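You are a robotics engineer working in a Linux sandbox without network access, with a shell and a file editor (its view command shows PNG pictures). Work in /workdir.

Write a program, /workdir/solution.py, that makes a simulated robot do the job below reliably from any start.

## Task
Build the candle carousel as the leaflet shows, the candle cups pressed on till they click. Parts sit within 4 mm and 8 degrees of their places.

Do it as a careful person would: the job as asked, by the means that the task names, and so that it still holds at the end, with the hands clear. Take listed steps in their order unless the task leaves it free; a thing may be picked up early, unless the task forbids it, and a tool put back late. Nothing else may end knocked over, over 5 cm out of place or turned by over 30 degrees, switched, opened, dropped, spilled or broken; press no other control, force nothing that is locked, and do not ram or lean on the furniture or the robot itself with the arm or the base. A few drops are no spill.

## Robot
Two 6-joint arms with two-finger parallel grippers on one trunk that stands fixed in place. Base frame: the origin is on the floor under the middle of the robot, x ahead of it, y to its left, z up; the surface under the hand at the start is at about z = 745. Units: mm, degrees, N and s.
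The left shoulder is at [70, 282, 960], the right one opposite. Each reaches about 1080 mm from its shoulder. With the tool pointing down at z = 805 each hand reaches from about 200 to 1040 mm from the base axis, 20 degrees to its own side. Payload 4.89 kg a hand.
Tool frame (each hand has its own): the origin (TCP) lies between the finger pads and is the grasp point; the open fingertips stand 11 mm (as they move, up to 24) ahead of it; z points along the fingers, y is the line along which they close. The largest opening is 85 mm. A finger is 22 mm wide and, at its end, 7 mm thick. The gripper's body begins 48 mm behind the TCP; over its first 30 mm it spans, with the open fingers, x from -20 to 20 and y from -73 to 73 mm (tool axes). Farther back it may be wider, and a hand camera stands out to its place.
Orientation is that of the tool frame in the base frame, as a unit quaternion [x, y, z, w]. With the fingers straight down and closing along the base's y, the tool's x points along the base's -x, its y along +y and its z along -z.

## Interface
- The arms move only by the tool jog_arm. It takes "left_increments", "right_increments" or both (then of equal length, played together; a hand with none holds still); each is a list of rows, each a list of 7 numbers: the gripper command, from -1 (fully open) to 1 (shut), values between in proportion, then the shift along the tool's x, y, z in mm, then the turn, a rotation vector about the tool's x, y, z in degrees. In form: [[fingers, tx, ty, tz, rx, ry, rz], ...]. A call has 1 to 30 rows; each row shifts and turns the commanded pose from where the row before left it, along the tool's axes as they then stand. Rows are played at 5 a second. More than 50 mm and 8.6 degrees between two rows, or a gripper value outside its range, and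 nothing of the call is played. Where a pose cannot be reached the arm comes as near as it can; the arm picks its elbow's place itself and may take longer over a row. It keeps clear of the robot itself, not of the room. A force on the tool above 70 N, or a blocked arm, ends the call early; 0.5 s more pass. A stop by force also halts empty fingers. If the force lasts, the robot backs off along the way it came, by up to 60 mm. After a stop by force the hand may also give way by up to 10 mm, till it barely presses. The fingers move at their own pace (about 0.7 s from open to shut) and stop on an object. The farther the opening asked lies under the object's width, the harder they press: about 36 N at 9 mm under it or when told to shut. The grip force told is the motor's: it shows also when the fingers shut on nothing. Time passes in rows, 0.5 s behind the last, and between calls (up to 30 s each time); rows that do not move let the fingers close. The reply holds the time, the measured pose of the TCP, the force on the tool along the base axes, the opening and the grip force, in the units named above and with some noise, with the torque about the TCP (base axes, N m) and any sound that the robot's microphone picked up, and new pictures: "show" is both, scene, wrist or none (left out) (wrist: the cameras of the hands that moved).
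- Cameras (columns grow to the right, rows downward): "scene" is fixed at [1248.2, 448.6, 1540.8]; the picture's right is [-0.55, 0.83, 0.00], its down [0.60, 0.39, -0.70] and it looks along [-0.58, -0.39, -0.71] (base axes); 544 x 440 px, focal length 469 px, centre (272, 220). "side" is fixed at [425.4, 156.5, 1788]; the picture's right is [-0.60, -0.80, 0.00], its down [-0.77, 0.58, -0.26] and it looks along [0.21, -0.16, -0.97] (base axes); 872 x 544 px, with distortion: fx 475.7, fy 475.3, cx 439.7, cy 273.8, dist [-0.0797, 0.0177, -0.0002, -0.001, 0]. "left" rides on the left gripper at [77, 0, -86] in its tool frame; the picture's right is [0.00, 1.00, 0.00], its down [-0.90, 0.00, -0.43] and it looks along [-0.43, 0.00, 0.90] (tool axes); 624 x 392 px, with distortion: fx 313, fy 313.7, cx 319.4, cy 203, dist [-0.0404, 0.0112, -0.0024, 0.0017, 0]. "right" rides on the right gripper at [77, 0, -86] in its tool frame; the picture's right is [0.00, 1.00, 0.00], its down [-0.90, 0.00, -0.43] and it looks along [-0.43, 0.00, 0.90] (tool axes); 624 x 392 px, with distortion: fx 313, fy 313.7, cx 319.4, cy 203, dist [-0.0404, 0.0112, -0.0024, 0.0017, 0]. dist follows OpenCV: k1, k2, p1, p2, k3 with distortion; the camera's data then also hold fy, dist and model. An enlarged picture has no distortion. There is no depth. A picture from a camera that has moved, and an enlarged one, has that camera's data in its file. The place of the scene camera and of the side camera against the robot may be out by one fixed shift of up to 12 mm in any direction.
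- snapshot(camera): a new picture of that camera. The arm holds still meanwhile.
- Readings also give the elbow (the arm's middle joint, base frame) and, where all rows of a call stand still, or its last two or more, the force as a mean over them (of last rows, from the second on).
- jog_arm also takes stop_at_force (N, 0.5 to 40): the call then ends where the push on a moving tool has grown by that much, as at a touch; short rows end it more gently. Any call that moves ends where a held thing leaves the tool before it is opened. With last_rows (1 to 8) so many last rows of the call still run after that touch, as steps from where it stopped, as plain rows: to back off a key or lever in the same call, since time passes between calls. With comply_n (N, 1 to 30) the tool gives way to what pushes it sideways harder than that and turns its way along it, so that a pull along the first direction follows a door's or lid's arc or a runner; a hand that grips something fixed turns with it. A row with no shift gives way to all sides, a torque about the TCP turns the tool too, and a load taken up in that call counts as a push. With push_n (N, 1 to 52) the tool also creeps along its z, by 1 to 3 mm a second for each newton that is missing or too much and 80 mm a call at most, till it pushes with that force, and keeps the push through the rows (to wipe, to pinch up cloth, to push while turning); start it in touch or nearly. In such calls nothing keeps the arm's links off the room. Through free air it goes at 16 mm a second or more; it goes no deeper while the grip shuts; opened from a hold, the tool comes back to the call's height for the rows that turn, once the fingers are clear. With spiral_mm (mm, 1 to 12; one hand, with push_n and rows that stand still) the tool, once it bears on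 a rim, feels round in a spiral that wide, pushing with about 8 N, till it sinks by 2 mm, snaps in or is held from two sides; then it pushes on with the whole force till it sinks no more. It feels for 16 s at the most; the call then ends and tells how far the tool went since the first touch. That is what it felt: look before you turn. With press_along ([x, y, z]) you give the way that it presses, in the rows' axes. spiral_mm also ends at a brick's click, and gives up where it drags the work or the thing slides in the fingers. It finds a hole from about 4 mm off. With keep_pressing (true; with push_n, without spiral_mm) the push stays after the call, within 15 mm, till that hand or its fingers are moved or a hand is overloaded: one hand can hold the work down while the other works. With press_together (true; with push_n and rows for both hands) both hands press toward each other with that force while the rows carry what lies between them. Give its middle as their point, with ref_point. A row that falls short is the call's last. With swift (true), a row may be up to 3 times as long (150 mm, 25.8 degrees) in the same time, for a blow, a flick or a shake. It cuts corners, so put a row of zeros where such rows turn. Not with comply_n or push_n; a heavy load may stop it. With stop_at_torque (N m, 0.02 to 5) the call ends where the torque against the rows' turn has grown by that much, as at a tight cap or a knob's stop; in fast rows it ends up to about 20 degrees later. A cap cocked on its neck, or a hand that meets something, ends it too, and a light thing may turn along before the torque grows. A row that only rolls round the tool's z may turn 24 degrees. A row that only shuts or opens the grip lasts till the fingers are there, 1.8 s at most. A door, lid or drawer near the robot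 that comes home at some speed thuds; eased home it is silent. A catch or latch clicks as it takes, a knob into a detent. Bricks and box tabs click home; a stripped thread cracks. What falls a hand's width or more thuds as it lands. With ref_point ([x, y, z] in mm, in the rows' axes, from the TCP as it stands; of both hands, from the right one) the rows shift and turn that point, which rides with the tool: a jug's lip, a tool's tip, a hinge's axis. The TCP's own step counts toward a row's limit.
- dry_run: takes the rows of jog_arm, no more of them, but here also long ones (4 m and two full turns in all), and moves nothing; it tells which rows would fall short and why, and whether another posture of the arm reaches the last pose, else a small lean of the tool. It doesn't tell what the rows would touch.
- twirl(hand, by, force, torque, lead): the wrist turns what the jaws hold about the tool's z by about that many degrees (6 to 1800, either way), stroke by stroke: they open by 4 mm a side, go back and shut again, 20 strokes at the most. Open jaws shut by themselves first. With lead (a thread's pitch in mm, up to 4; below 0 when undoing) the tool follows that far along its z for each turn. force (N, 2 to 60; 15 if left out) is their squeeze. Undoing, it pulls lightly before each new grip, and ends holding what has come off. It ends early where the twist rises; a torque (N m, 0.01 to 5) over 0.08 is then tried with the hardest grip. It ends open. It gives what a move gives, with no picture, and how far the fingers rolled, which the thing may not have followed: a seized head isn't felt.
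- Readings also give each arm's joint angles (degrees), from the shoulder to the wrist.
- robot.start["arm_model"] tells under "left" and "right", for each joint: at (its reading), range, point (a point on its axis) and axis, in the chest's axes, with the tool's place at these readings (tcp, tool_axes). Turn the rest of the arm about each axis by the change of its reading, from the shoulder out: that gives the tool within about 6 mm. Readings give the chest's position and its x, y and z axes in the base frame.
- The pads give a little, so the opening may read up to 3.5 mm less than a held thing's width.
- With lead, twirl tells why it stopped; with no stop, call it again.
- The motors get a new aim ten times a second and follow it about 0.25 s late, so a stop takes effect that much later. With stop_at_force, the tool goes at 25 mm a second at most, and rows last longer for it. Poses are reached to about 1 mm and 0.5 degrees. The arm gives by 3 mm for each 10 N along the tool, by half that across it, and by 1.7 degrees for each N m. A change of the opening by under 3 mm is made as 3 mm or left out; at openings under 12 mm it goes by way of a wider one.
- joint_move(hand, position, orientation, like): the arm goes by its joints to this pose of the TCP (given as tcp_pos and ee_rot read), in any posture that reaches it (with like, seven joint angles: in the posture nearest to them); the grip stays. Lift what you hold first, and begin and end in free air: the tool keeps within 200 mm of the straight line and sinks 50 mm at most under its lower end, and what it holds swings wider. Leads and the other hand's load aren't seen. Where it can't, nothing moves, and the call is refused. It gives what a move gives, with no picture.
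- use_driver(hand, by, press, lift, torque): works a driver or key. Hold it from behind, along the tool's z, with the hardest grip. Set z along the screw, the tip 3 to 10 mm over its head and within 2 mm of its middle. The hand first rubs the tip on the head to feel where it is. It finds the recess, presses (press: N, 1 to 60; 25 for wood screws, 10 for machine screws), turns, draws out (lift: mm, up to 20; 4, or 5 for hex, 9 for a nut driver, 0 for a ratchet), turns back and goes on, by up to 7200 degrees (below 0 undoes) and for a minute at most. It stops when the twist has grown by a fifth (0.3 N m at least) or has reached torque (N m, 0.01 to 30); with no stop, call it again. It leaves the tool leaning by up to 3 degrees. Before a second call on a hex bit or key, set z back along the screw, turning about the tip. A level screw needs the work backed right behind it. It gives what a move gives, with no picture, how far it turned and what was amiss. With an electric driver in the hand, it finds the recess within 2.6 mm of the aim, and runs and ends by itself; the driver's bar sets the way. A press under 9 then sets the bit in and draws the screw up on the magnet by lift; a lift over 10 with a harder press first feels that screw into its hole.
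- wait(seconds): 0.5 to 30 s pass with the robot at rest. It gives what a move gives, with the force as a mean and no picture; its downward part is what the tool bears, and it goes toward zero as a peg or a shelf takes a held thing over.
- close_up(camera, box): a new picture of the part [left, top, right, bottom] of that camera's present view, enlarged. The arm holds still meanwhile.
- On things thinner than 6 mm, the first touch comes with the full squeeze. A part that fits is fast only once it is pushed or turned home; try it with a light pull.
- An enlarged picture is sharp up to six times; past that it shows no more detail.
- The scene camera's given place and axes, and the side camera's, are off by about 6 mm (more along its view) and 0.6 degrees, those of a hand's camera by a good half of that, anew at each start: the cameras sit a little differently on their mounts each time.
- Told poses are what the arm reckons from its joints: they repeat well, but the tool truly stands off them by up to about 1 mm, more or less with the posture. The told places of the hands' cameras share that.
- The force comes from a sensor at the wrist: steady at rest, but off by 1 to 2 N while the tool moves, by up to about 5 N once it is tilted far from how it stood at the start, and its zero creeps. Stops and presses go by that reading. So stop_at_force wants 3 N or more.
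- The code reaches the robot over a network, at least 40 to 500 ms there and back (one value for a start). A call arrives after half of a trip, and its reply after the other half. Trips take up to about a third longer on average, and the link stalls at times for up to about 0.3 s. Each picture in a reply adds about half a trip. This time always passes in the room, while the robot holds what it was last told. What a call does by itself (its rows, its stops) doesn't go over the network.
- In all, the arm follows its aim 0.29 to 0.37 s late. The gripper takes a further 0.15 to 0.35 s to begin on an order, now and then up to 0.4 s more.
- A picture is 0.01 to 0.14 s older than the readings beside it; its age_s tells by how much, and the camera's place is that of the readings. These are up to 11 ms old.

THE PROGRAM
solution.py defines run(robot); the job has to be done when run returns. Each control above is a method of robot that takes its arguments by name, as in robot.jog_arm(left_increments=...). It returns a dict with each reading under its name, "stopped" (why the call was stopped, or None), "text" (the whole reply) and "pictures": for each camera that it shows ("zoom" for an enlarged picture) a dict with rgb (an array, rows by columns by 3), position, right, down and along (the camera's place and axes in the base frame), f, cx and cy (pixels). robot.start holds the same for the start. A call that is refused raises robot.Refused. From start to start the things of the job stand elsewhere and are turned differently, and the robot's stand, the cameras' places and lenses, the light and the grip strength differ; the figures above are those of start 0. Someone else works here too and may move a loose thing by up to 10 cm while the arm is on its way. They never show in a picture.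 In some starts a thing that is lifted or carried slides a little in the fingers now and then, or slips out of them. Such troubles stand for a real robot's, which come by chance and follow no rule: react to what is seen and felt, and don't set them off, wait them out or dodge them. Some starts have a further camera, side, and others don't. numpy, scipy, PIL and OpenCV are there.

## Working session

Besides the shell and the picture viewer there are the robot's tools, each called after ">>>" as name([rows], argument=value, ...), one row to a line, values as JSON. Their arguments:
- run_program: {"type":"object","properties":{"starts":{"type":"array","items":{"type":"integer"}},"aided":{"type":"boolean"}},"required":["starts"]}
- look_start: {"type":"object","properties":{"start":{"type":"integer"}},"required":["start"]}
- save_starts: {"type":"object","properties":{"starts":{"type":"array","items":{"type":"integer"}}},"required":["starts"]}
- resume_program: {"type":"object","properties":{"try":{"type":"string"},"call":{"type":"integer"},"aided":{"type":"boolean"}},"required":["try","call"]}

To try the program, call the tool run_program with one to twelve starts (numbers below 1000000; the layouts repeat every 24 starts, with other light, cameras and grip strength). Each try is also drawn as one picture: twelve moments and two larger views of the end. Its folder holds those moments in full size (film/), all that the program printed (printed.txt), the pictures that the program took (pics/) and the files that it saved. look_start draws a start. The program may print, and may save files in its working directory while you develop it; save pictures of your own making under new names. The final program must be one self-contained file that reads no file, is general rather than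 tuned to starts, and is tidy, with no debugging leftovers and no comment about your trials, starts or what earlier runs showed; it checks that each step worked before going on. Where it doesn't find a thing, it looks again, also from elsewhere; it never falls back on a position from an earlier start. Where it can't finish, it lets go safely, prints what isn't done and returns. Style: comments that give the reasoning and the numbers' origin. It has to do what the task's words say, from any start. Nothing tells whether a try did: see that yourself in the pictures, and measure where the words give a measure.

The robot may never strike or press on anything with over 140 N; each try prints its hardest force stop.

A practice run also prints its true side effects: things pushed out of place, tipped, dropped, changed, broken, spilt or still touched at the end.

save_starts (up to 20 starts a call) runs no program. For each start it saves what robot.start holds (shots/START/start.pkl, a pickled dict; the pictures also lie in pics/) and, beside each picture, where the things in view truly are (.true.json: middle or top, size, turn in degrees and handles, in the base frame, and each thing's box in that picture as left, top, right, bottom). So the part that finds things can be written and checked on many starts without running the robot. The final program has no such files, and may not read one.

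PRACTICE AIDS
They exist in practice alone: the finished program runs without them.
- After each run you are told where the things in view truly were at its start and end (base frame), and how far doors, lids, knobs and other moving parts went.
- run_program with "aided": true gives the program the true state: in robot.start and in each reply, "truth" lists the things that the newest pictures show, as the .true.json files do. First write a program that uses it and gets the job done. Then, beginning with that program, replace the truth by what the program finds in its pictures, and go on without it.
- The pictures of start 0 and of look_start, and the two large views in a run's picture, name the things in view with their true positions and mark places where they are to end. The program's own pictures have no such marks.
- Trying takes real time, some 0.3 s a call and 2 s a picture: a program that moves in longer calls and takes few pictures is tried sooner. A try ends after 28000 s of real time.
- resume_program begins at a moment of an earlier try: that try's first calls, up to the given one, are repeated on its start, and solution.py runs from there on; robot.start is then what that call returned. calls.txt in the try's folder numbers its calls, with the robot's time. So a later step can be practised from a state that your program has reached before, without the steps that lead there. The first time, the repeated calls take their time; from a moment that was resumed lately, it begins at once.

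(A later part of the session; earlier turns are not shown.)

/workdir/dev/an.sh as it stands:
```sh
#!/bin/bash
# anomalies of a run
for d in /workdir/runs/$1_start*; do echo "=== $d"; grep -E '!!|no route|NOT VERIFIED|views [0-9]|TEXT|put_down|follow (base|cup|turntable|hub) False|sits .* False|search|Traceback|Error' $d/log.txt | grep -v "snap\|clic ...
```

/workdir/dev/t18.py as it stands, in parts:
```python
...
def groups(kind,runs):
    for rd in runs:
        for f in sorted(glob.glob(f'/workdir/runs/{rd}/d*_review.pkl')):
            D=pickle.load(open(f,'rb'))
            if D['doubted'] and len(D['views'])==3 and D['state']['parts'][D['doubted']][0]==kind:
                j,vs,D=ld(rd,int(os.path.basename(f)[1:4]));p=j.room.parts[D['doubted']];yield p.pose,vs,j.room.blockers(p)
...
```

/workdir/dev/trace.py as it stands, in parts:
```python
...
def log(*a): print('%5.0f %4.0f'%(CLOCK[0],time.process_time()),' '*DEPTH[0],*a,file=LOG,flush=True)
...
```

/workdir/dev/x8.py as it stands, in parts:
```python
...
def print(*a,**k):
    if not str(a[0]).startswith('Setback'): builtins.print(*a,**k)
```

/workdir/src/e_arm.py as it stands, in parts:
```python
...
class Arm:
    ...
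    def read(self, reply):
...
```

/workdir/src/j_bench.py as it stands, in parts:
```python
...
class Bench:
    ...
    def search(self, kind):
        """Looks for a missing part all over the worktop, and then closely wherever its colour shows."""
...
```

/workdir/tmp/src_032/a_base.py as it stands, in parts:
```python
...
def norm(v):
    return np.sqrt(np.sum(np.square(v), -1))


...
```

```bash
cd /workdir; cut -c1-220 runs/035_start1393/log.txt | sed -n '/fetch turntable/,$p' | head -150
```

```text
  465   90  > fetch turntable d040 call 288
  476   91   review d041 3 gone [] new [] moved [] missing {}
  476   95   plan turntable[681 352 767]t0 left  close [ 0.9  0.5 -0. ] dir [ 0.3 -0.4 -0.9] cost 2.2 tip [ 3.9 -6.8 12.5] w 18.0 31 tilts 30 29 target 0 of 1 2.2s
  490   95   creep 6 True off [-0.4 -0.1  0.2  0.1 -0.2  0.1] F [0.1 1.5 1.8] w 30.8
  496   95   hold [-0.5 -0.1  0.3 -1.9 -0.3 -3.8] sup 0.81 w 16.8 d042
  496   95  > insert left d043 call 304
  502   96   follow spindle True [ 1.8 -0.8 -0.2 -0.1 -0.1 -0. ] yaw -0 
  505   96   hold [ 2.2  0.1  1.2 -1.4 -1.7 -2.2] sup 0.82 w 16.8 d044
  505   97   follow spindle True [-0.  0.  0. -0.  0. -0.] yaw -0 
  508   97   creep 6 True off [ 0.1  0.1 -0.8 -0.  -0.3  0. ] F [-0.4  1.7  1.7] w 16.8
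  510   97   creep 6 True off [ 0.3 -0.1 -0.1 -0.  -0.3  0. ] F [0.  1.7 1.9] w 16.8
  517   97   creep 5 False off [-0.6  0.1  7.6 -0.  -0.3  0. ] F [-0.2  1.9  3.3] w 16.8
  518   97   creep 8 False off [-0.2  0.1  7.6 -0.  -0.   0. ] F [-0.1  1.2  2.8] w 16.8
  520   97   creep 12 False off [-0.2  0.1  7.6 -0.2 -0.1 -0. ] F [0.2 1.3 3.9] w 16.8
  520   97  > insert left d045 call 318
  532   98   follow spindle True [ 0.4 -0.3  0.1 -1.2 -0.6  0. ] yaw -0 
  536   99   hold [ 0.1 -0.  -0.2 -0.   0.  -0.1] sup 0.81 w 16.8 d046
  536   99   follow spindle True [ 0.  0.  0. -0.  0.  0.] yaw -0 
  539   99   creep 6 True off [-0.1 -0.6  0.1 -0.   0.1 -0.1] F [0.1 1.8 1.9] w 16.8
  541   99   creep 6 True off [ 0.2 -0.4 -0.4 -0.   0.1 -0.1] F [0.  2.  1.7] w 16.8
  548   99   creep 5 False off [-0.3  0.2  7.6 -0.   0.1 -0.1] F [-0.2  2.   3.8] w 16.8
  550   99   creep 8 False off [-0.4  0.2  7.6 -0.   0.1 -0.1] F [0.3 1.6 3.3] w 16.8
  551   99   creep 12 False off [-0.3  0.1  7.6 -0.   0.1 -0.1] F [0.4 1.5 3.6] w 16.8
  551   99  > insert left d047 call 333
  562  100   follow spindle True [-0.2  0.   0.  -0.1  0.1  0. ] yaw -0 
  566  100   hold [-0.  0.  0. -0. -0. -0.] sup 0.80 w 16.8 d048
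  566  101   follow spindle True [-0. -0.  0.  0.  0.  0.] yaw -0 
  569  101   creep 6 True off [ 0.3  0.1  0.5  0.1 -0.2 -0.1] F [-0.4  1.3  2.1] w 16.8
  571  101   creep 6 True off [ 0.4  0.1  0.2  0.1 -0.2 -0.1] F [0.2 2.  2.3] w 16.8
  578  101   creep 5 False off [ 0.1 -0.5  7.4  0.1 -0.2 -0.3] F [-0.3  1.4  3.1] w 16.8
  579  101   creep 8 False off [-0.2 -0.5  7.4 -0.  -0.3 -0. ] F [0.5 1.6 2.9] w 16.8
  581  101   creep 12 True off [-0.1  0.1  7.2 -0.3 -0.2 -0.1] F [ 0.4  0.6 13.9] w 16.8
  581  101  > insert left d049 call 348
  592  102   follow spindle True [ 0.1  0.1 -0.2  0.1  0.   0. ] yaw -0 
  595  102   hold [ 0. -0.  0. -0. -0. -0.] sup 0.80 w 16.8 d050
  595  103   follow spindle True [-0. -0. -0.  0.  0.  0.] yaw -0 
  598  103   creep 6 True off [ 0.   0.3 -0.4  0.   0.1 -0.1] F [0.1 1.7 2.1] w 16.8
  600  103   creep 6 True off [ 0.1  0.4 -0.8  0.   0.1 -0.1] F [0.2 1.9 2.1] w 16.8
  607  103   creep 5 False off [ 0.6 -0.   7.6  0.   0.1 -0.1] F [0.5 2.  3.2] w 16.8
  608  103   creep 8 False off [ 0.6 -0.   7.6  0.   0.1 -0.1] F [0.7 2.1 3.6] w 16.8
  610  103   creep 12 False off [ 0.3 -0.   7.6  0.  -0.1 -0.1] F [-0.1  1.7  3.4] w 16.8
  610  103  > insert left d051 call 363
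  610  103  > put_down d052 call 363
  627  108   hold [ 0.   0.  -0.1 -0.  -0.   0. ] sup 0.85 w 16.4 d053
  631  108   creep 4 True off [-0.7 -0.3  1.3  0.  -0.1  0.2] F [0.1 1.9 5.6] w 16.4
  633  108   let go turntable F 5.6 -> 3.0 tare 2.1 rose 0.00
  638  108  > fetch turntable d054 call 373
  642  108   review d055 3 gone [] new [] moved [] missing {}
  642  111   plan turntable[731 329 767]t0 left  close [0.5 0.9 0. ] dir [ 0.4 -0.2 -0.9] cost 2.2 tip [ 6.8 -3.9 12.5] w 18.0 31 tilts 30 30 target 0 of 1 2.7s
  653  111   creep 6 True off [ 0.5  0.1 -0.1 -0.   0.1 -0.1] F [-0.3  1.6  1.8] w 30.8
  658  111   hold [-0.3  0.   0.4  1.7 -0.1  3.5] sup 0.81 w 16.8 d056
  658  111  > insert left d057 call 386
  667  113   follow spindle True [-0.1  0.  -0.1 -0.  -0.1  0. ] yaw -0 
  672  114   hold [ 1.1 -0.1  0.9  2.  -2.3  3. ] sup 0.82 w 16.8 d058
  672  114   follow spindle True [-0.   0.1 -0.   0.2  0.  -0. ] yaw -0 
  676  114   creep 6 True off [ 0.2 -0.8 -0.  -0.   0.1  0.2] F [0.3 1.6 1.5] w 16.8
  677  114   creep 6 True off [ 0.7 -0.3 -0.2 -0.   0.1  0.3] F [0.4 1.7 1.5] w 16.8
  684  114   creep 5 False off [-0.1 -0.5  7.9 -0.   0.1  0.2] F [0.3 2.1 2.7] w 16.8
  685  114   creep 8 False off [-0.  -0.2  7.8 -0.   0.1  0.2] F [0.2 2.1 3.2] w 16.8
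  687  114   creep 12 False off [-0.1 -0.3  7.8 -0.   0.1  0.3] F [0.3 1.8 2.8] w 16.8
  687  114  > insert left d059 call 400
  701  116   follow spindle True [ 0.2 -0.2  0.4 -0.3 -0.1  0. ] yaw -0 
  706  116   hold [ 0.1  0.  -0.1 -0.3  0.2 -0.5] sup 0.85 w 16.8 d060
  706  117   follow spindle True [ 0.  -0.  -0.   0.1  0.   0. ] yaw -0 
  709  117   creep 6 True off [-0.1 -0.2 -0.4  0.1 -0.2  0.1] F [-0.1  2.1  1.8] w 16.8
  710  117   creep 6 True off [ 0.2 -0.1 -0.2  0.1 -0.2  0.1] F [0.3 1.6 1.7] w 16.8
  717  117   creep 5 False off [-0.1 -0.6  7.4  0.1 -0.2  0.1] F [0.  1.9 2.4] w 16.8
  719  117   creep 8 False off [-0.2 -0.3  7.3  0.1 -0.2  0.1] F [0.1 2.4 2.4] w 16.8
  720  117   creep 12 False off [-0.2 -0.4  7.3  0.1 -0.2  0.1] F [0.3 2.3 2.8] w 16.8
  720  117  > insert left d061 call 415
  732  118   follow spindle True [-0.1 -0.2  0.1  0.  -0.   0. ] yaw -0 
  736  118   hold [ 0.  0. -0. -0.  0. -0.] sup 0.84 w 16.8 d062
  736  119   follow spindle True [-0.  0.  0.  0.  0.  0.] yaw 0 
  740  119   creep 6 True off [ 0.2  0.3 -0.2 -0.2 -0.1  0.3] F [-0.1  1.7  1.6] w 16.8
  742  119   creep 6 True off [ 0.5 -0.   0.1 -0.2 -0.1  0.3] F [0.1 1.8 1.7] w 16.8
  748  119   creep 5 False off [-0.4 -0.6  7.3 -0.1 -0.1 -0.2] F [0.1 1.8 3. ] w 16.8
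  750  119   creep 8 False off [-0.3 -0.7  7.3 -0.1 -0.1 -0.2] F [-0.5  1.8  3.9] w 16.8
  751  119   creep 12 False off [-0.3 -0.8  7.3 -0.1 -0.1 -0.2] F [0.5 2.  3.2] w 16.8
  751  119  > insert left d063 call 430
  763  120   follow spindle True [ 0.3 -0.1 -0.1  0.1 -0.   0. ] yaw 0 
  768  121   hold [ 0.8 -0.1  0.3  0.6 -1.9  0.8] sup 0.83 w 16.4 d064
  768  121   follow spindle True [-0.1  0.1  0.  -0.  -0.   0. ] yaw 0 
  771  121   creep 6 True off [ 0.6 -0.2  0.  -0.1  0.1 -0. ] F [0.1 1.9 2. ] w 16.4
  773  121   creep 6 True off [ 0.4 -0.1  0.2 -0.1  0.1 -0. ] F [0.  2.  1.9] w 16.4
  779  121   creep 5 False off [-0.5  0.3  7.4 -0.1  0.1 -0. ] F [-0.6  1.5  2.4] w 16.4
  781  121   creep 8 False off [-0.5  0.2  7.3 -0.1  0.1 -0. ] F [-0.5  1.2  2.9] w 16.4
  782  121   creep 12 False off [-0.5  0.   7.2 -0.1  0.1 -0. ] F [-0.1  1.8  2.4] w 16.4
  782  121  > insert left d065 call 445
  782  121  > put_down d066 call 445
  799  126   hold [ 0.1  0.  -0.2 -0.3  0.3 -0.3] sup 0.82 w 16.4 d067
  803  126   creep 4 False off [-0.1  0.1  1.2  0.  -0.1  0.2] F [-0.1  2.2  3. ] w 16.4
  803  126   let go turntable F 3.0 -> 3.0 tare 2.5 rose 0.00
  808  126  > fetch turntable d068 call 453
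  813  127   review d069 3 gone [] new [] moved [] missing {}
  813  131   plan turntable[691 270 767]t0 left  close [-0.  1. -0.] dir [-0.5  0.  -0.9] cost 2.2 tip [-8.2  0.  12.7] w 18.0 31 tilts 30 30 target 0 of 1 4.2s
  826  131   creep 6 True off [ 0.7 -0.1  0.2 -0.   0.1 -0.1] F [-0.1 -0.2  1.1] w 30.8
  831  131   hold [ 0.1 -0.1  0.2  0.1 -0.2  0. ] sup 0.72 w 18.0 d070
  831  131  > insert left d071 call 466
  840  132   follow spindle True [ 0.1 -0.   0.   0.6  0.2 -0. ] yaw -0 
  843  132   hold [ 0.   0.   0.  -0.1 -0.1 -0. ] sup 0.74 w 18.0 d072
  843  133   follow spindle True [-0.  0.  0.  0.  0. -0.] yaw -0 
  846  133   creep 6 True off [ 0.5  0.4 -0.2 -0.1  0.1 -0.1] F [-0.8  0.6  1. ] w 18.0
  848  133   creep 6 True off [ 0.4 -0.1  0.4 -0.1  0.1 -0.1] F [-0.7  0.6  1.2] w 18.0
  854  133   creep 5 False off [ 0.   0.5  8.  -0.1  0.1 -0.1] F [-0.5  0.1  1.9] w 18.0
  856  133   creep 8 False off [ 0.1  0.5  8.  -0.1  0.1 -0.1] F [-0.2  0.   1.8] w 18.0
  858  133   creep 12 False off [ 0.3  0.5  7.9 -0.1  0.1 -0.1] F [-0.3 -0.1  1.8] w 18.0
  858  133  > insert left d073 call 480
  870  134   follow spindle True [ 0.1  0.4 -0.  -0.   0.  -0. ] yaw -0 
  875  134   hold [ 0.   0.  -0.  -0.1  0.1 -0.1] sup 0.74 w 18.0 d074
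  875  135   follow spindle True [ 0. -0. -0. -0.  0. -0.] yaw -0 
  878  135   creep 6 True off [ 0.1  0.6 -0.3  0.1  0.2 -0.1] F [-0.6  0.2  0.9] w 18.0
  880  135   creep 6 True off [ 0.3  0.  -0.5  0.1  0.2 -0.1] F [-0.5  0.   1. ] w 18.0
  887  135   creep 5 False off [-0.  -0.   7.9  0.1  0.2 -0.1] F [-0.7  0.2  2.4] w 18.0
  888  135   creep 8 False off [-0.   0.1  7.9  0.1  0.2 -0.1] F [-0.5  0.1  2.6] w 18.0
  890  135   creep 12 False off [-0.   0.2  7.8 -0.2 -0.1 -0. ] F [-1.3  0.3  2.7] w 18.0
  890  135  > insert left d075 call 495
  902  136   follow spindle True [ 0.3 -1.6 -0.2 -0.7  0.   0. ] yaw -0 
  907  136   hold [ 0.1  0.1 -0.1 -0.2  0.  -0.1] sup 0.74 w 18.0 d076
  907  137   follow spindle True [-0. -0.  0.  0.  0.  0.] yaw -0 
  910  137   creep 6 True off [ 0.5 -0.2 -0.1 -0.1  0.1  0. ] F [-0.9  0.4  1.1] w 18.0
  912  137   creep 6 True off [ 0.2 -0.4  0.6 -0.1  0.1  0. ] F [-0.1  0.4  1.1] w 18.0
  919  137   creep 5 False off [ 0.5  0.6  8.1 -0.1 -0.2 -0.1] F [-1.3  0.5  2.7] w 18.0
  920  137   creep 8 False off [ 0.6  0.6  8.  -0.1 -0.2 -0.1] F [-0.9  0.6  1.9] w 18.0
  922  137   creep 12 False off [ 0.6  0.5  7.9 -0.1 -0.2 -0.1] F [-0.6  0.3  1.9] w 18.0
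  922  137  > insert left d077 call 510
  934  137   follow spindle True [ 0.7  3.4  0.  -0.5 -0.1  0. ] yaw 0 
  940  138   hold [-0.6  0.  -0.5  5.6  0.4 -9.8] sup 0.75 w 17.6 d078
  940  138   follow spindle True [ 0.   0.1 -0.   0.  -0.   0. ] yaw 0 
  940  138  > insert left d079 call 518
  940  138  > put_down d080 call 518
  958  149   hold [-0.1 -0.1  0.1  0.3  0.2 -0.2] sup 0.73 w 17.6 d081
  962  149   creep 4 False off [ 0.1  0.3  1.8  0.1 -0.   0. ] F [-0.3  0.   1.6] w 17.6
  962  149   let go turntable F 1.6 -> 1.6 tare 0.5 rose 0.00
  967  149  > fetch turntable d082 call 526
  974  150   review d083 3 gone [] new [] moved [] missing {}
  974  158   plan turntable[671 210 767]t0 left  close [ 0.7  0.7 -0. ] dir [ 0.4 -0.4 -0.9] cost 2.4 tip [ 3.  -3.  12.7] w 18.0 31 tilts 30 30 target 0 of 1 7.7s
  989  158   creep 6 True off [ 0.7  0.2 -0.1 -0.4 -0.2 -0.1] F [0.  2.  2.8] w 31.6
  996  158   hold [-0.1 -0.   0.   0.  -0.3  0. ] sup 0.82 w 18.0 d084
  996  158  > insert left d085 call 540
 1003  159   follow spindle True [ 0.9 -1.7  0.3  0.6 -0.   0. ] yaw 0 
 1006  159   hold [-0.1  0.   0.2 -0.  -0.   0. ] sup 0.84 w 18.0 d086
 1006  160   follow spindle True [ 0.   0.  -0.   0.2 -0.   0. ] yaw 0 
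 1010  160   creep 6 True off [ 0.2  0.4  0.  -0.2 -0.  -0.1] F [0.4 2.  2.4] w 18.0
 1012  160   creep 6 True off [ 0.  -0.5 -0.3 -0.2 -0.  -0.1] F [0.4 2.1 2.6] w 18.0
 1018  160   creep 5 False off [ 0.5  0.2  7.3 -0.2 -0.  -0.1] F [0.  2.  3.2] w 18.0
 1020  160   creep 8 False off [ 0.5  0.2  7.2 -0.2 -0.  -0.1] F [-0.2  2.5  4. ] w 18.0
 1021  160   creep 12 False off [ 0.  -0.2  7.1  0.  -0.4 -0. ] F [0.5 1.9 3.8] w 18.0
 1021  160  > insert left d087 call 554
 1033  161   follow spindle True [ 0.3  0.5  0.2 -0.2  0.   0. ] yaw 0 
 1037  161   hold [ 0.1  0.  -0.1 -0.1  0.6  0.1] sup 0.83 w 18.0 d088
```

```bash
cd /workdir; cut -c1-220 runs/035_start1393/log.txt | sed -n '1,/fetch turntable/p' | head -150; echo; grep -h "calibrated" runs/035_*/log.txt | cut -c1-200
```

```text
    0    2  > get_bearings 
   45    3   creep 3 False off [-0.3 -0.5  4.1  0.1 -0.  -0.1] F [-0.3  0.8  0.3] w 0.0
   45    4   calibrated left True [-2.  -0.4  3.4][-0.1 -0.   0.3] bias [0. 0. 0.] base [810.8 -11.  755.1][-0.1 -0.   0. ]
   90    5   creep 3 False off [ 0.7  0.2  5.3  0.2 -0.2  0.1] F [-0.5  0.3  0.9] w 0.0
   90    6   calibrated right True [ 0.7 -1.4  6.2][ 0.1 -0.2 -0.1] bias [0. 0. 0.] base [808.5  -9.1 753.2][-0.   0.1  0.2]
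  153   69   review d001 24 gone [] new ['vane[ 754 -307  760]t28', 'vane[ 815 -388  759]t27', 'vane[816 323 761]t28', 'vane[869 139 762]t28', 'vane[959 271 753]t27', 'cup[887 340 766]t1', 'candle[767 266 786]t0', 'candl
  153   69  > fetch cup d002 call 92
  189   69   review d003 3 gone [] new [] moved [] missing {}
  189   70   plan cup[938 172 766]t0 left  close [-0.  1. -0.] dir [ 0.3  0.  -1. ] cost 2.3 tip [1.8 0.  8.6] w 21.0 34 tilts 15 15 target 0 of 3 0.7s
  199   70   creep 6 True off [-0.3 -0.   0.3  0.3 -0.  -0.1] F [0.  1.  1.2] w 34.0
  204   70   hold [ 0.4 -0.1 -0.3  0.4  0.1 -0.1] sup 0.97 w 20.8 d004
  204   70  > insert left d005 call 106
  210   71   follow base False [0. 0. 0. 0. 0. 0.] yaw -0 d006
  210   71   !! Setback the base is not as it was
  210   71  > recover the base is not as it was
  210   71   > inspect 
  218   71    follow base True [ 2.5 -2.8  0.  -0.  -0.  -0.1] yaw 0 
  218   71   > scan [808.5  -9.  773.1] 130
  224   72    review d007 3 gone [] new [] moved [('tree[ 732 -258  781]t8', [1.0, -2.0, 3.0, -9.0, 1.0, -0.0])] missing {}
  224   72  > insert left d008 call 124
  230   72   follow base True [ 0.1  1.7  0.   0.  -0.  -0.2] yaw 0 
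  235   73   hold [-0.3 -0.   0.3 -0.1 -0.6  0. ] sup 0.97 w 20.8 d009
  235   73   follow base False [0. 0. 0. 0. 0. 0.] yaw 0 d010
  238   73   creep 6 True off [-0.1  0.1  0.7 -0.2  0.1  0.1] F [ 0.3 -0.4  1.7] w 20.8
  239   73   creep 5 False off [-0.2  0.1 11.6 -0.1  0.1  0.1] F [0.1 0.6 1.9] w 20.8
  239   73  > insert left d011 call 134
  248   74   follow base True [ 0.3 -0.   0.   0.  -0.  -0.2] yaw -0 
  254   74   hold [ 0.3  0.   0.1 -0.2  1.5  0.1] sup 0.95 w 20.8 d012
  254   74   follow base False [0. 0. 0. 0. 0. 0.] yaw -0 d013
  256   74   creep 6 True off [ 0.4 -0.1  0.4  0.  -0.3  0.1] F [0.3 1.6 2.6] w 20.8
  258   74   creep 5 False off [ 0.3 -0.2 11.5  0.  -0.3  0.1] F [0.2 1.3 1.9] w 20.8
  258   74  > insert left d014 call 145
  267   75   follow base True [ 0.  -0.7  0.   0.  -0.  -0.3] yaw -0 
  272   75   hold [ 0.2  0.   0.  -0.2  0.8  0.1] sup 0.95 w 20.8 d015
  272   75   follow base False [0. 0. 0. 0. 0. 0.] yaw -0 d016
  275   75   creep 6 True off [-0.5 -0.   0.2  0.   0.3 -0.1] F [-0.1  1.   1.1] w 20.8
  276   75   creep 5 False off [-0.4  0.5 11.4  0.1  0.2 -0.1] F [0.  1.9 1.8] w 20.4
  278   75   go True off [-0.1  0.3  7.8] F [-6.   4.6 13.4] w 20.4
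  279   75      TEXT heard: snap
  279   75   go False off [-0.   0.2  8.3] F [-8.   5.6 17.1] w 20.4
  280   75   go True off [0.1 0.1 2.3] F [-6.2  4.9 11.3] w 20.4
  283   75   let go cup F 11.3 -> 2.1 tare 1.1 rose 0.00
  287   75  > fetch cup d017 call 164
  292   76   review d018 3 gone [] new [] moved [] missing {}
  292   76   plan cup[888 341 766]t0 left  close [-0.  1. -0.] dir [-0.  0. -1.] cost 2.1 tip [-0.   0.   7.5] w 21.0 34 tilts 0 0 target 0 of 2 0.6s
  300   77   creep 6 True off [-0.1 -0.1  0.1 -0.1  0.1 -0.1] F [-0.3  0.5  0.6] w 34.4
  305   77   hold [ 0.5  0.   0.4 -0.1  0.  -0. ] sup 0.97 w 20.8 d019
  305   77  > insert left d020 call 177
  309   77   follow base True [ 0.3 -2.3  0.  -0.  -0.  -0.2] yaw 0 
  315   78   hold [ 0.1 -0.  -0.1 -0.  -0.1 -0. ] sup 0.94 w 20.8 d021
  315   78   follow base True [ 0.2  0.6  0.  -0.  -0.  -0.5] yaw 0 
  317   78   creep 6 True off [ 0.5 -0.3  0.1  0.1  0.2 -0.1] F [-0.5  0.6  0.1] w 20.8
  318   78   creep 5 False off [ 0.5 -0.1 11.5  0.1  0.2 -0.1] F [-1.   0.6  0.9] w 20.8
  318   78  > insert left d022 call 187
  326   79   follow base True [ 0.1 -0.8  0.  -0.  -0.   0.3] yaw -0 
  331   79   hold [ 0.1 -0.  -0.1  0.   0.1 -0. ] sup 0.95 w 20.8 d023
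  331   79   follow base True [ 0.   0.8  0.  -0.  -0.  -0.4] yaw 0 
  334   79   creep 6 True off [0.3 0.1 0.4 0.1 0.2 0. ] F [-0.1  0.6  0. ] w 20.8
  335   79   creep 5 False off [ 0.1  0.2 11.3  0.1  0.3  0. ] F [-1.3  1.3  0.1] w 20.8
  337   79   go True off [-0.4  0.1  7.7] F [-3.4  1.9 14.6] w 20.8
  338   79      TEXT heard: snap
  338   79   go False off [-0.3  0.   8.6] F [-5.8  3.5 19.1] w 20.8
  339   79   go True off [-0.1  0.   2.6] F [-2.9  2.2 10.9] w 20.8
  342   79   let go cup F 10.9 -> 1.0 tare 0.3 rose 0.00
  346   79  > fetch cup d024 call 206
  352   80   review d025 3 gone [] new [] moved [('cup[668 -71 763]t5', [3.0, -2.0, -1.0, -5.0, -4.0, 5.0])] missing {}
  352   80   plan cup[668 -71 763]t5 left  close [-0.  1. -0.] dir [-0.  0. -1.] cost 2.1 tip [-0.   0.   7.5] w 21.0 34 tilts 5 0 target 0 of 1 0.6s
  359   80   creep 6 True off [-0.7  0.  -0.  -0.3  0.1 -0.1] F [-0.1  0.7  0.7] w 34.4
  368   80   hold [ 1.7  0.1 -1.5 -0.6  4.1  0. ] sup 0.96 w 20.8 d026
  368   80  > insert left d027 call 220
  373   81   follow base False [0. 0. 0. 0. 0. 0.] yaw 0 d028
  373   81   !! Setback the base is not as it was
  373   81  > recover the base is not as it was
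  373   81   > inspect 
  381   82    follow base False [0. 0. 0. 0. 0. 0.] yaw 0 d029
  381   82    > find_base 
  381   85     follow base False [0. 0. 0. 0. 0. 0.] yaw 0 d030
  381   85   > scan [812.1 -12.6 773.1] 130
  391   85    review d031 3 gone [] new [] moved [] missing {}
  391   85  > insert left d032 call 238
  396   86   follow base True [ 0.6 -1.4  0.  -0.  -0.  -0.3] yaw -0 
  401   86   hold [ 0.   0.   0.2  0.2 -1.2  0. ] sup 0.94 w 20.8 d033
  401   86   follow base False [0. 0. 0. 0. 0. 0.] yaw -0 d034
  404   86   creep 6 True off [-0.3  0.   0.1  0.2 -0.  -0.2] F [-1.1  2.   1.4] w 20.8
  405   86   creep 5 False off [-0.5  0.3 11.   0.2 -0.1 -0.2] F [0.1 0.9 0.5] w 20.8
  407   86   go True off [-0.1  0.2  7.4] F [-3.2  3.1 12.7] w 20.8
  408   86      TEXT heard: snap
  408   86   go True off [0.  0.3 7.6] F [-5.1  3.8 16.2] w 20.8
  409   86   go True off [0.1 0.1 1.7] F [-3.1  2.8  9.3] w 20.8
  412   86   let go cup F 9.3 -> 1.1 tare 0.2 rose 0.00
  416   86  > fetch spindle d035 call 256
  429   87   review d036 3 gone [] new [] moved [] missing {}
  429   88   plan spindle[ 766 -143  823]t1 right  close [-0.  1. -0.] dir [-0.  0. -1.] cost 1.1 tip [ -0.   0. 113.] w 5.0 18 tilts 1 0 target 0 of 1 0.4s
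  438   88   creep 6 True off [ 0.4 -0.5 -0.6 -0.1  0.2 -0.1] F [0.2 0.4 0.6] w 18.0
  444   88   hold [-0.8 -0.2 -0.2  0.  -0.2 -0. ] sup 0.84 w 4.8 d037
  444   88  > insert right d038 call 272
  447   88   follow base True [-2.2  2.   0.   0.   0.   0.6] yaw 0 
  451   89   hold [ 0.3 -0.   0.  -0.   0.1  0. ] sup 0.81 w 4.8 d039
  451   89   follow base True [-0.7  0.3  0.   0.  -0.   0.7] yaw 0 
  454   89   creep 6 True off [ 0.4  0.4 -0.5 -0.1  0.3  0.2] F [0.6 0.2 0.1] w 4.8
  457   89   creep 5 False off [ 0.5  0.1  5.4 -0.1  0.3  0.2] F [-0.3  0.5  0.7] w 4.8
  457   89   let go spindle F 0.7 -> 0.7 tare 0.2 rose 0.00
  465   89   follow base True [ 0.1 -0.5  0.   0.   0.  -0. ] yaw -0 
  465   90   follow spindle True [-0.2 -0.   0.1  1.1  0.6 -0. ] yaw -0 
  465   90   sits spindle True [-0.3  0.   0.3][1.2 0.6 0.1]
  465   90   verified spindle[811 -14 841]t1 TRUE [812.0, -14.0, 842.0] tilt 1
  465   90  > fetch turntable d040 call 288

   45    4   calibrated left True [-2.  -0.4  3.4][-0.1 -0.   0.3] bias [0. 0. 0.] base [810.8 -11.  755.1][-0.1 -0.   0. ]
   90    6   calibrated right True [ 0.7 -1.4  6.2][ 0.1 -0.2 -0.1] bias [0. 0. 0.] base [808.5  -9.1 753.2][-0.   0.1  0.2]
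   53    4   calibrated left True [-0.2  1.  -6.8][-0.3 -0.3 -0.2] bias [0. 0. 0.] base [810.3  -9.6 754.1][ 0.  0. -0.]
  100    6   calibrated right True [-1.2 -1.6  1.7][0.2 0.  0.3] bias [ 0.4  0.8 -0.4] base [810.3  -9.6 754.1][ 0.  0. -0.]
   52    4   calibrated right True [-0.9 -0.   4.3][-0.   0.2 -0.1] bias [0. 0. 0.] base [ 637.2 -508.9  754.3][  0.   -0.  -44.9]
   57    4   calibrated left True [ 0.1 -2.5 -2.1][ 0.  -0.3 -0.2] bias [0. 0. 0.] base [809.6  -9.6 753.4][ 0.1  0.1 -0. ]
  106    6   calibrated right True [1.7 1.7 2.8][-0.3  0.   0.2] bias [ 0.6  0.  -0.6] base [809.6  -9.6 753.4][ 0.1  0.1 -0. ]
   49    4   calibrated left True [ 2.9 -0.1 -5.2][-0.3 -0.1  0.1] bias [0. 0. 0.] base [810.9  -9.5 754.1][ 0.1  0.  -0. ]
   98    6   calibrated right True [ 2.7  1.1 -4.4][-0.1  0.2 -0.1] bias [ 0.9 -0.1  0.1] base [810.9  -9.5 754.1][ 0.1  0.  -0. ]
   48    4   calibrated left True [ 1.8  1.  -0.2][ 0.3  0.2 -0.2] bias [0. 0. 0.] base [810.   -9.4 754.7][-0.  0.  0.]
   95    6   calibrated right True [-2.9  1.9  1.3][-0.4 -0.2 -0.1] bias [-0.4  0.4  0. ] base [810.   -9.4 754.7][-0.  0.  0.]
   45    4   calibrated left True [ 2.8 -0.1  0.3][0.1 0.  0.3] bias [0. 0. 0.] base [810.  -10.3 754.3][-0.   0.   0.1]
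   91    6   calibrated right True [2.  1.3 0.9][-0.1  0.1 -0.2] bias [ 0.5 -0.   0.8] base [810.  -10.3 754.3][-0.   0.   0.1]
   59    4   calibrated left True [-1.1  4.7  2.6][ 0.  -0.1  0.4] bias [0. 0. 0.] base [810.3  -8.9 753.3][0.  0.  0.1]
  109    6   calibrated right True [-2.9 -3.  -0.6][0.1 0.1 0. ] bias [ 0.3  1.  -0.9] base [810.3  -8.9 753.3][0.  0.  0.1]
   58    4   calibrated left True [ 2.8 -0.5  4.4][ 0.2 -0.3  0.1] bias [0. 0. 0.] base [809.4  -9.7 753.9][-0.   0.   0.1]
  109    6   calibrated right True [ 0.7 -1.4  0.7][0.1 0.3 0. ] bias [-1.   0.6  0.2] base [809.4  -9.7 753.9][-0.   0.   0.1]
   49    4   calibrated left True [ 1.8 -1.   0.5][-0.2 -0.1  0.1] bias [0. 0. 0.] base [811.3  -9.6 754.4][-0.  -0.1 -0. ]
   97    6   calibrated right True [ 0.2 -0.5 -3. ][ 0.6 -0.3  0.1] bias [0.3 1.8 0.4] base [811.3  -9.6 754.4][-0.  -0.1 -0. ]
```

View /workdir/runs/035_start1393/film.png

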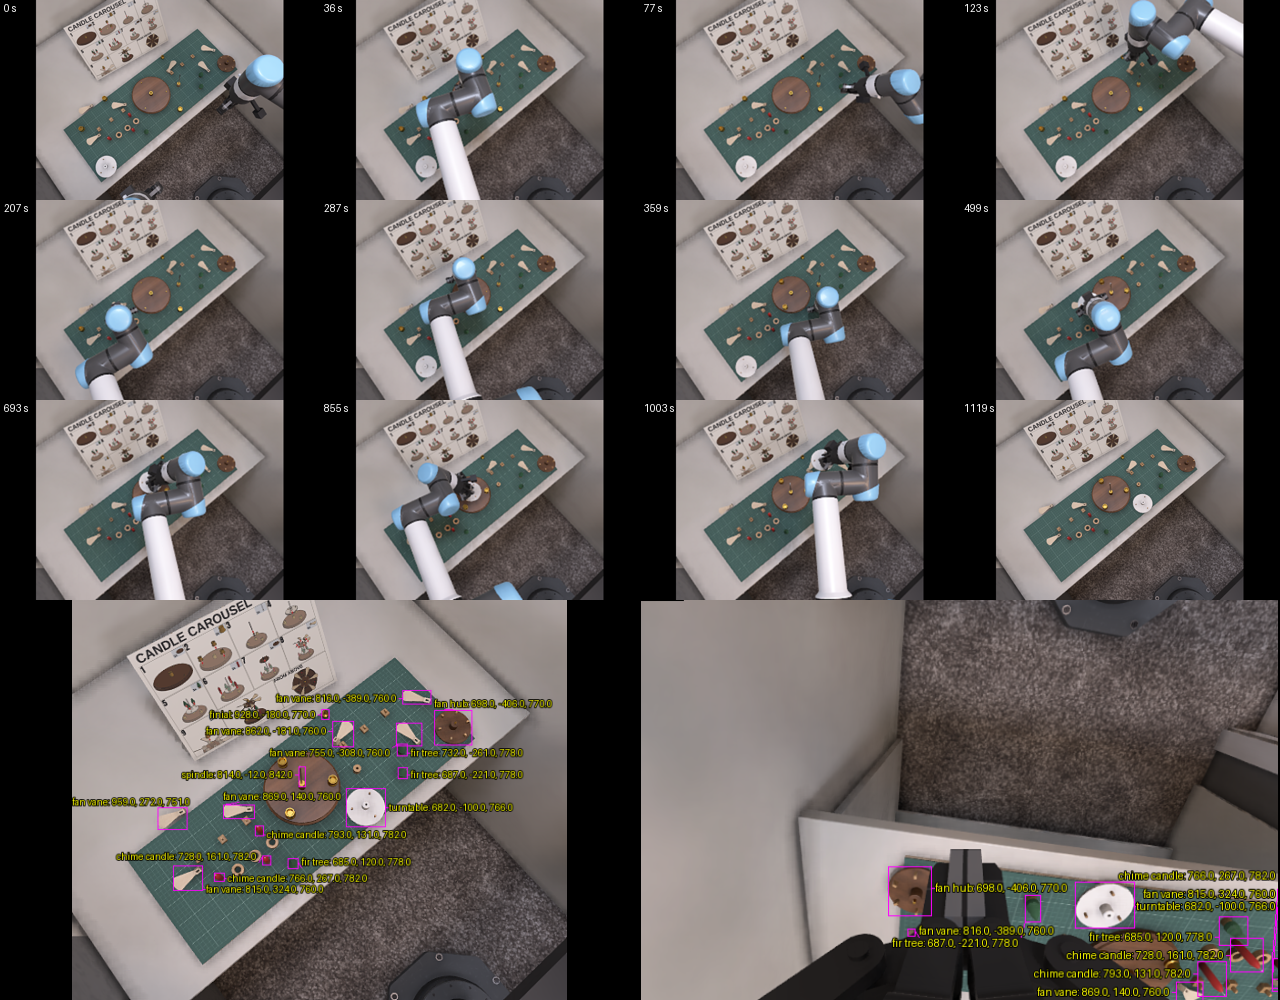

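```bash
cd /workdir; python3 - <<'E'
import re,glob,numpy as np,collections
B=[]
for f in sorted(glob.glob('runs/0[23]*_start*/log.txt')):
    t=open(f).read()
    c=re.findall(r'calibrated (\w+) True .*bias \[(.*?)\] base \[(.*?)\]',t)
    if len(c)>=2:
        b=np.array(c[1][1].split(),float);d=np.array(c[0][2].split(),float)-np.array(c[1][2].split(),float)
        B.append((np.linalg.norm(b+d),f[5:20],b+d))
B.sort(key=lambda x:-x[0]);print(len(B));
for b in B[:8]:print(b)
Z=collections.defaultdict(list)
for f in sorted(glob.glob('runs/03[25]_start*/log.txt')):
    for k,r,p,q in re.findall(r'sits (\w+) (\w+) \[(.*?)\]\[(.*?)\]',open(f).read()):
        p=np.array(p.split(),float);Z[k].append((r=='True',*p))
for k,v in Z.items():
    v=np.array(v);z=v[:,3];print(k,len(v),'false',int((v[:,0]==0).sum()),'z',np.percentile(z,[0,2,50,98,100]).round(1),'xy',np.percentile(np.hypot(v[:,1],v[:,2]),[50,98,100]).round(1))
H=collections.defaultdict(list)
for f in sorted(glob.glob('runs/03[25]_start*/log.txt')):
    if '1393' in f: continue
    L=open(f).read().split('\n')
    for i,l in enumerate(L):
        m=re.search(r'let go (\w+) F (\S+) -> (\S+) tare (\S+) rose (\S+)',l)
        if m:
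            H[m[1]].append([float(x) for x in m.groups()[1:]])
for k,v in H.items():
    v=np.array(v);print(k,len(v),'push before',np.percentile(v[:,0]-v[:,2],[0,50,100]).round(1),'after',np.percentile(v[:,1]-v[:,2],[0,50,100]).round(1),'rose',np.percentile(v[:,3],[0,50,90,100]).round(2))
E
grep -h "follow base" runs/035_start139[5-9]/log.txt runs/035_start14*/log.txt | awk '{print}' | python3 -c "
import sys,re,numpy as np
v=[(('True' in l),np.array(re.search(r'\[(.*?)\]',l)[1].split(),float)) for l in sys.stdin]
print(len(v),sum(not a for a,b in v),sorted([round(np.hypot(*b[:2]),1) for a,b in v])[-12:])"; dev/an.sh 035 150 14 | sed -n '16,200p'
```

```text
115
(np.float64(3.5369478367654374), '035_start1393/l', array([ 2.3, -1.9,  1.9]))
(np.float64(2.4879710609249455), '027_start289/lo', array([1.5, 1.3, 1.5]))
(np.float64(2.1840329667841556), '032_start1370/l', array([ 1.6, -0.5,  1.4]))
(np.float64(2.179449471770337), '034_start1370/l', array([ 1.5, -0.5,  1.5]))
(np.float64(2.1118712081942874), '033_start1370/l', array([ 1.5, -0.5,  1.4]))
(np.float64(2.1047565179849186), '025_start264/lo', array([ 1.9, -0.9, -0.1]))
(np.float64(2.0615528128088303), '023_start260/lo', array([ 0.4, -2. ,  0.3]))
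(np.float64(2.0149441679609885), '020_start11/log', array([ 1. , -1.5,  0.9]))
spindle 20 false 0 z [-0.8 -0.8  0.1  1.3  1.6] xy [0.2 1.2 1.5]
turntable 19 false 0 z [0.1 0.2 1.  1.4 1.4] xy [0.2 0.5 0.6]
tree 117 false 0 z [-0.7 -0.5  0.1  0.9  1.4] xy [0.2 1.  1.6]
candle 118 false 1 z [-2.1 -1.5  0.   1.   1.3] xy [0.4 2.5 3.9]
hub 19 false 0 z [-0.8 -0.8  0.2  0.8  0.8] xy [0.6 2.1 2.6]
vane 231 false 0 z [-0.7 -0.2  0.5  1.1  1.5] xy [0.4 0.8 1. ]
finial 38 false 0 z [-0.4 -0.4 -0.2  0.   0.1] xy [0.4 1.  1.2]
cup 27 push before [ 2.7  7.1 12.7] after [-0.2  0.8  2.8] rose [-0.2  0.   0.1  0.1]
spindle 10 push before [0.2 0.6 1.9] after [0.2 0.6 1.3] rose [0. 0. 0. 0.]
turntable 9 push before [0.2 1.4 2.1] after [0.2 1.  1.4] rose [0.  0.  0.1 0.1]
tree 32 push before [-0.6  1.2  8.1] after [-0.6  0.8  1.4] rose [0.  0.  0.3 0.7]
candle 27 push before [-0.2  0.7  1.6] after [-0.2  0.7  1.2] rose [-0.1  0.   0.   0. ]
hub 9 push before [0.5 1.3 1.6] after [0.5 1.  1.4] rose [0. 0. 0. 0.]
vane 59 push before [-0.7  1.5  5.6] after [-0.7  1.   1.4] rose [-0.3  0.   0.4  0.8]
finial 11 push before [0.6 1.6 3.8] after [0.6 1.2 1.3] rose [0.  0.  0.1 1.2]
100 0 [np.float64(0.6), np.float64(0.6), np.float64(0.6), np.float64(0.6), np.float64(0.6), np.float64(0.7), np.float64(0.8), np.float64(0.8), np.float64(0.8), np.float64(1.0), np.float64(1.2), np.float64(3.7)]
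 1119  172  END real 2016 MB 376
=== /workdir/runs/035_start1395
 1156  215  > put_down d092 call 652
 1377  286  END real 2113 MB 377
=== /workdir/runs/035_start1398
 1414  211   !! Setback the fingers have not shut squarely on a vane
 1462  216  > put_down d099 call 666
 1474  217  > put_down d101 call 669
 1704  278  END real 2327 MB 402
=== /workdir/runs/035_start1399
  229   72   !! Setback a cup is no longer where it was
 1148  184  > put_down d080 call 581
 1572  285  END real 2325 MB 385
=== /workdir/runs/035_start1400
  480   82  > put_down d029 call 256
  514   94   !! Setback a spindle is no longer where it was
  560  103   !! Setback a spindle lay where no grasp gets at it
 1670  310  END real 2404 MB 389
=== /workdir/runs/035_start1401
  276   74      TEXT heard: thud / stopped in row 5 (left hand): the held thing left the tool; the commanded pose is now the measured one
  277   74   !! Setback a cup has slipped out of the fingers
  666  124  > put_down d045 call 354
 1513  297  END real 2288 MB 451
=== /workdir/runs/035_start1404
 1318  274  END real 2017 MB 378
=== /workdir/runs/035_start1406
  566  100  > put_down d030 call 276
 1499  259  > put_down d104 call 722
 1568  284  > put_down d109 call 743
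 1697  327  END real 2443 MB 397
=== /workdir/runs/035_start1407
  345   74   !! Setback a cup is no longer where it was
  546   91   > search tree
  782  133  > put_down d044 call 403
  897  158  > put_down d054 call 444
 1229  204   > search vane
 1433  230   > search vane
 1595  251  > put_down d103 call 818
 1620  252   > search vane
 1967  312  > put_down d128 call 1003
 2258  385  END real 2939 MB 421
=== /workdir/runs/035_start1408
  644  123  > put_down d040 call 334
 1498  288  END real 2311 MB 393
```

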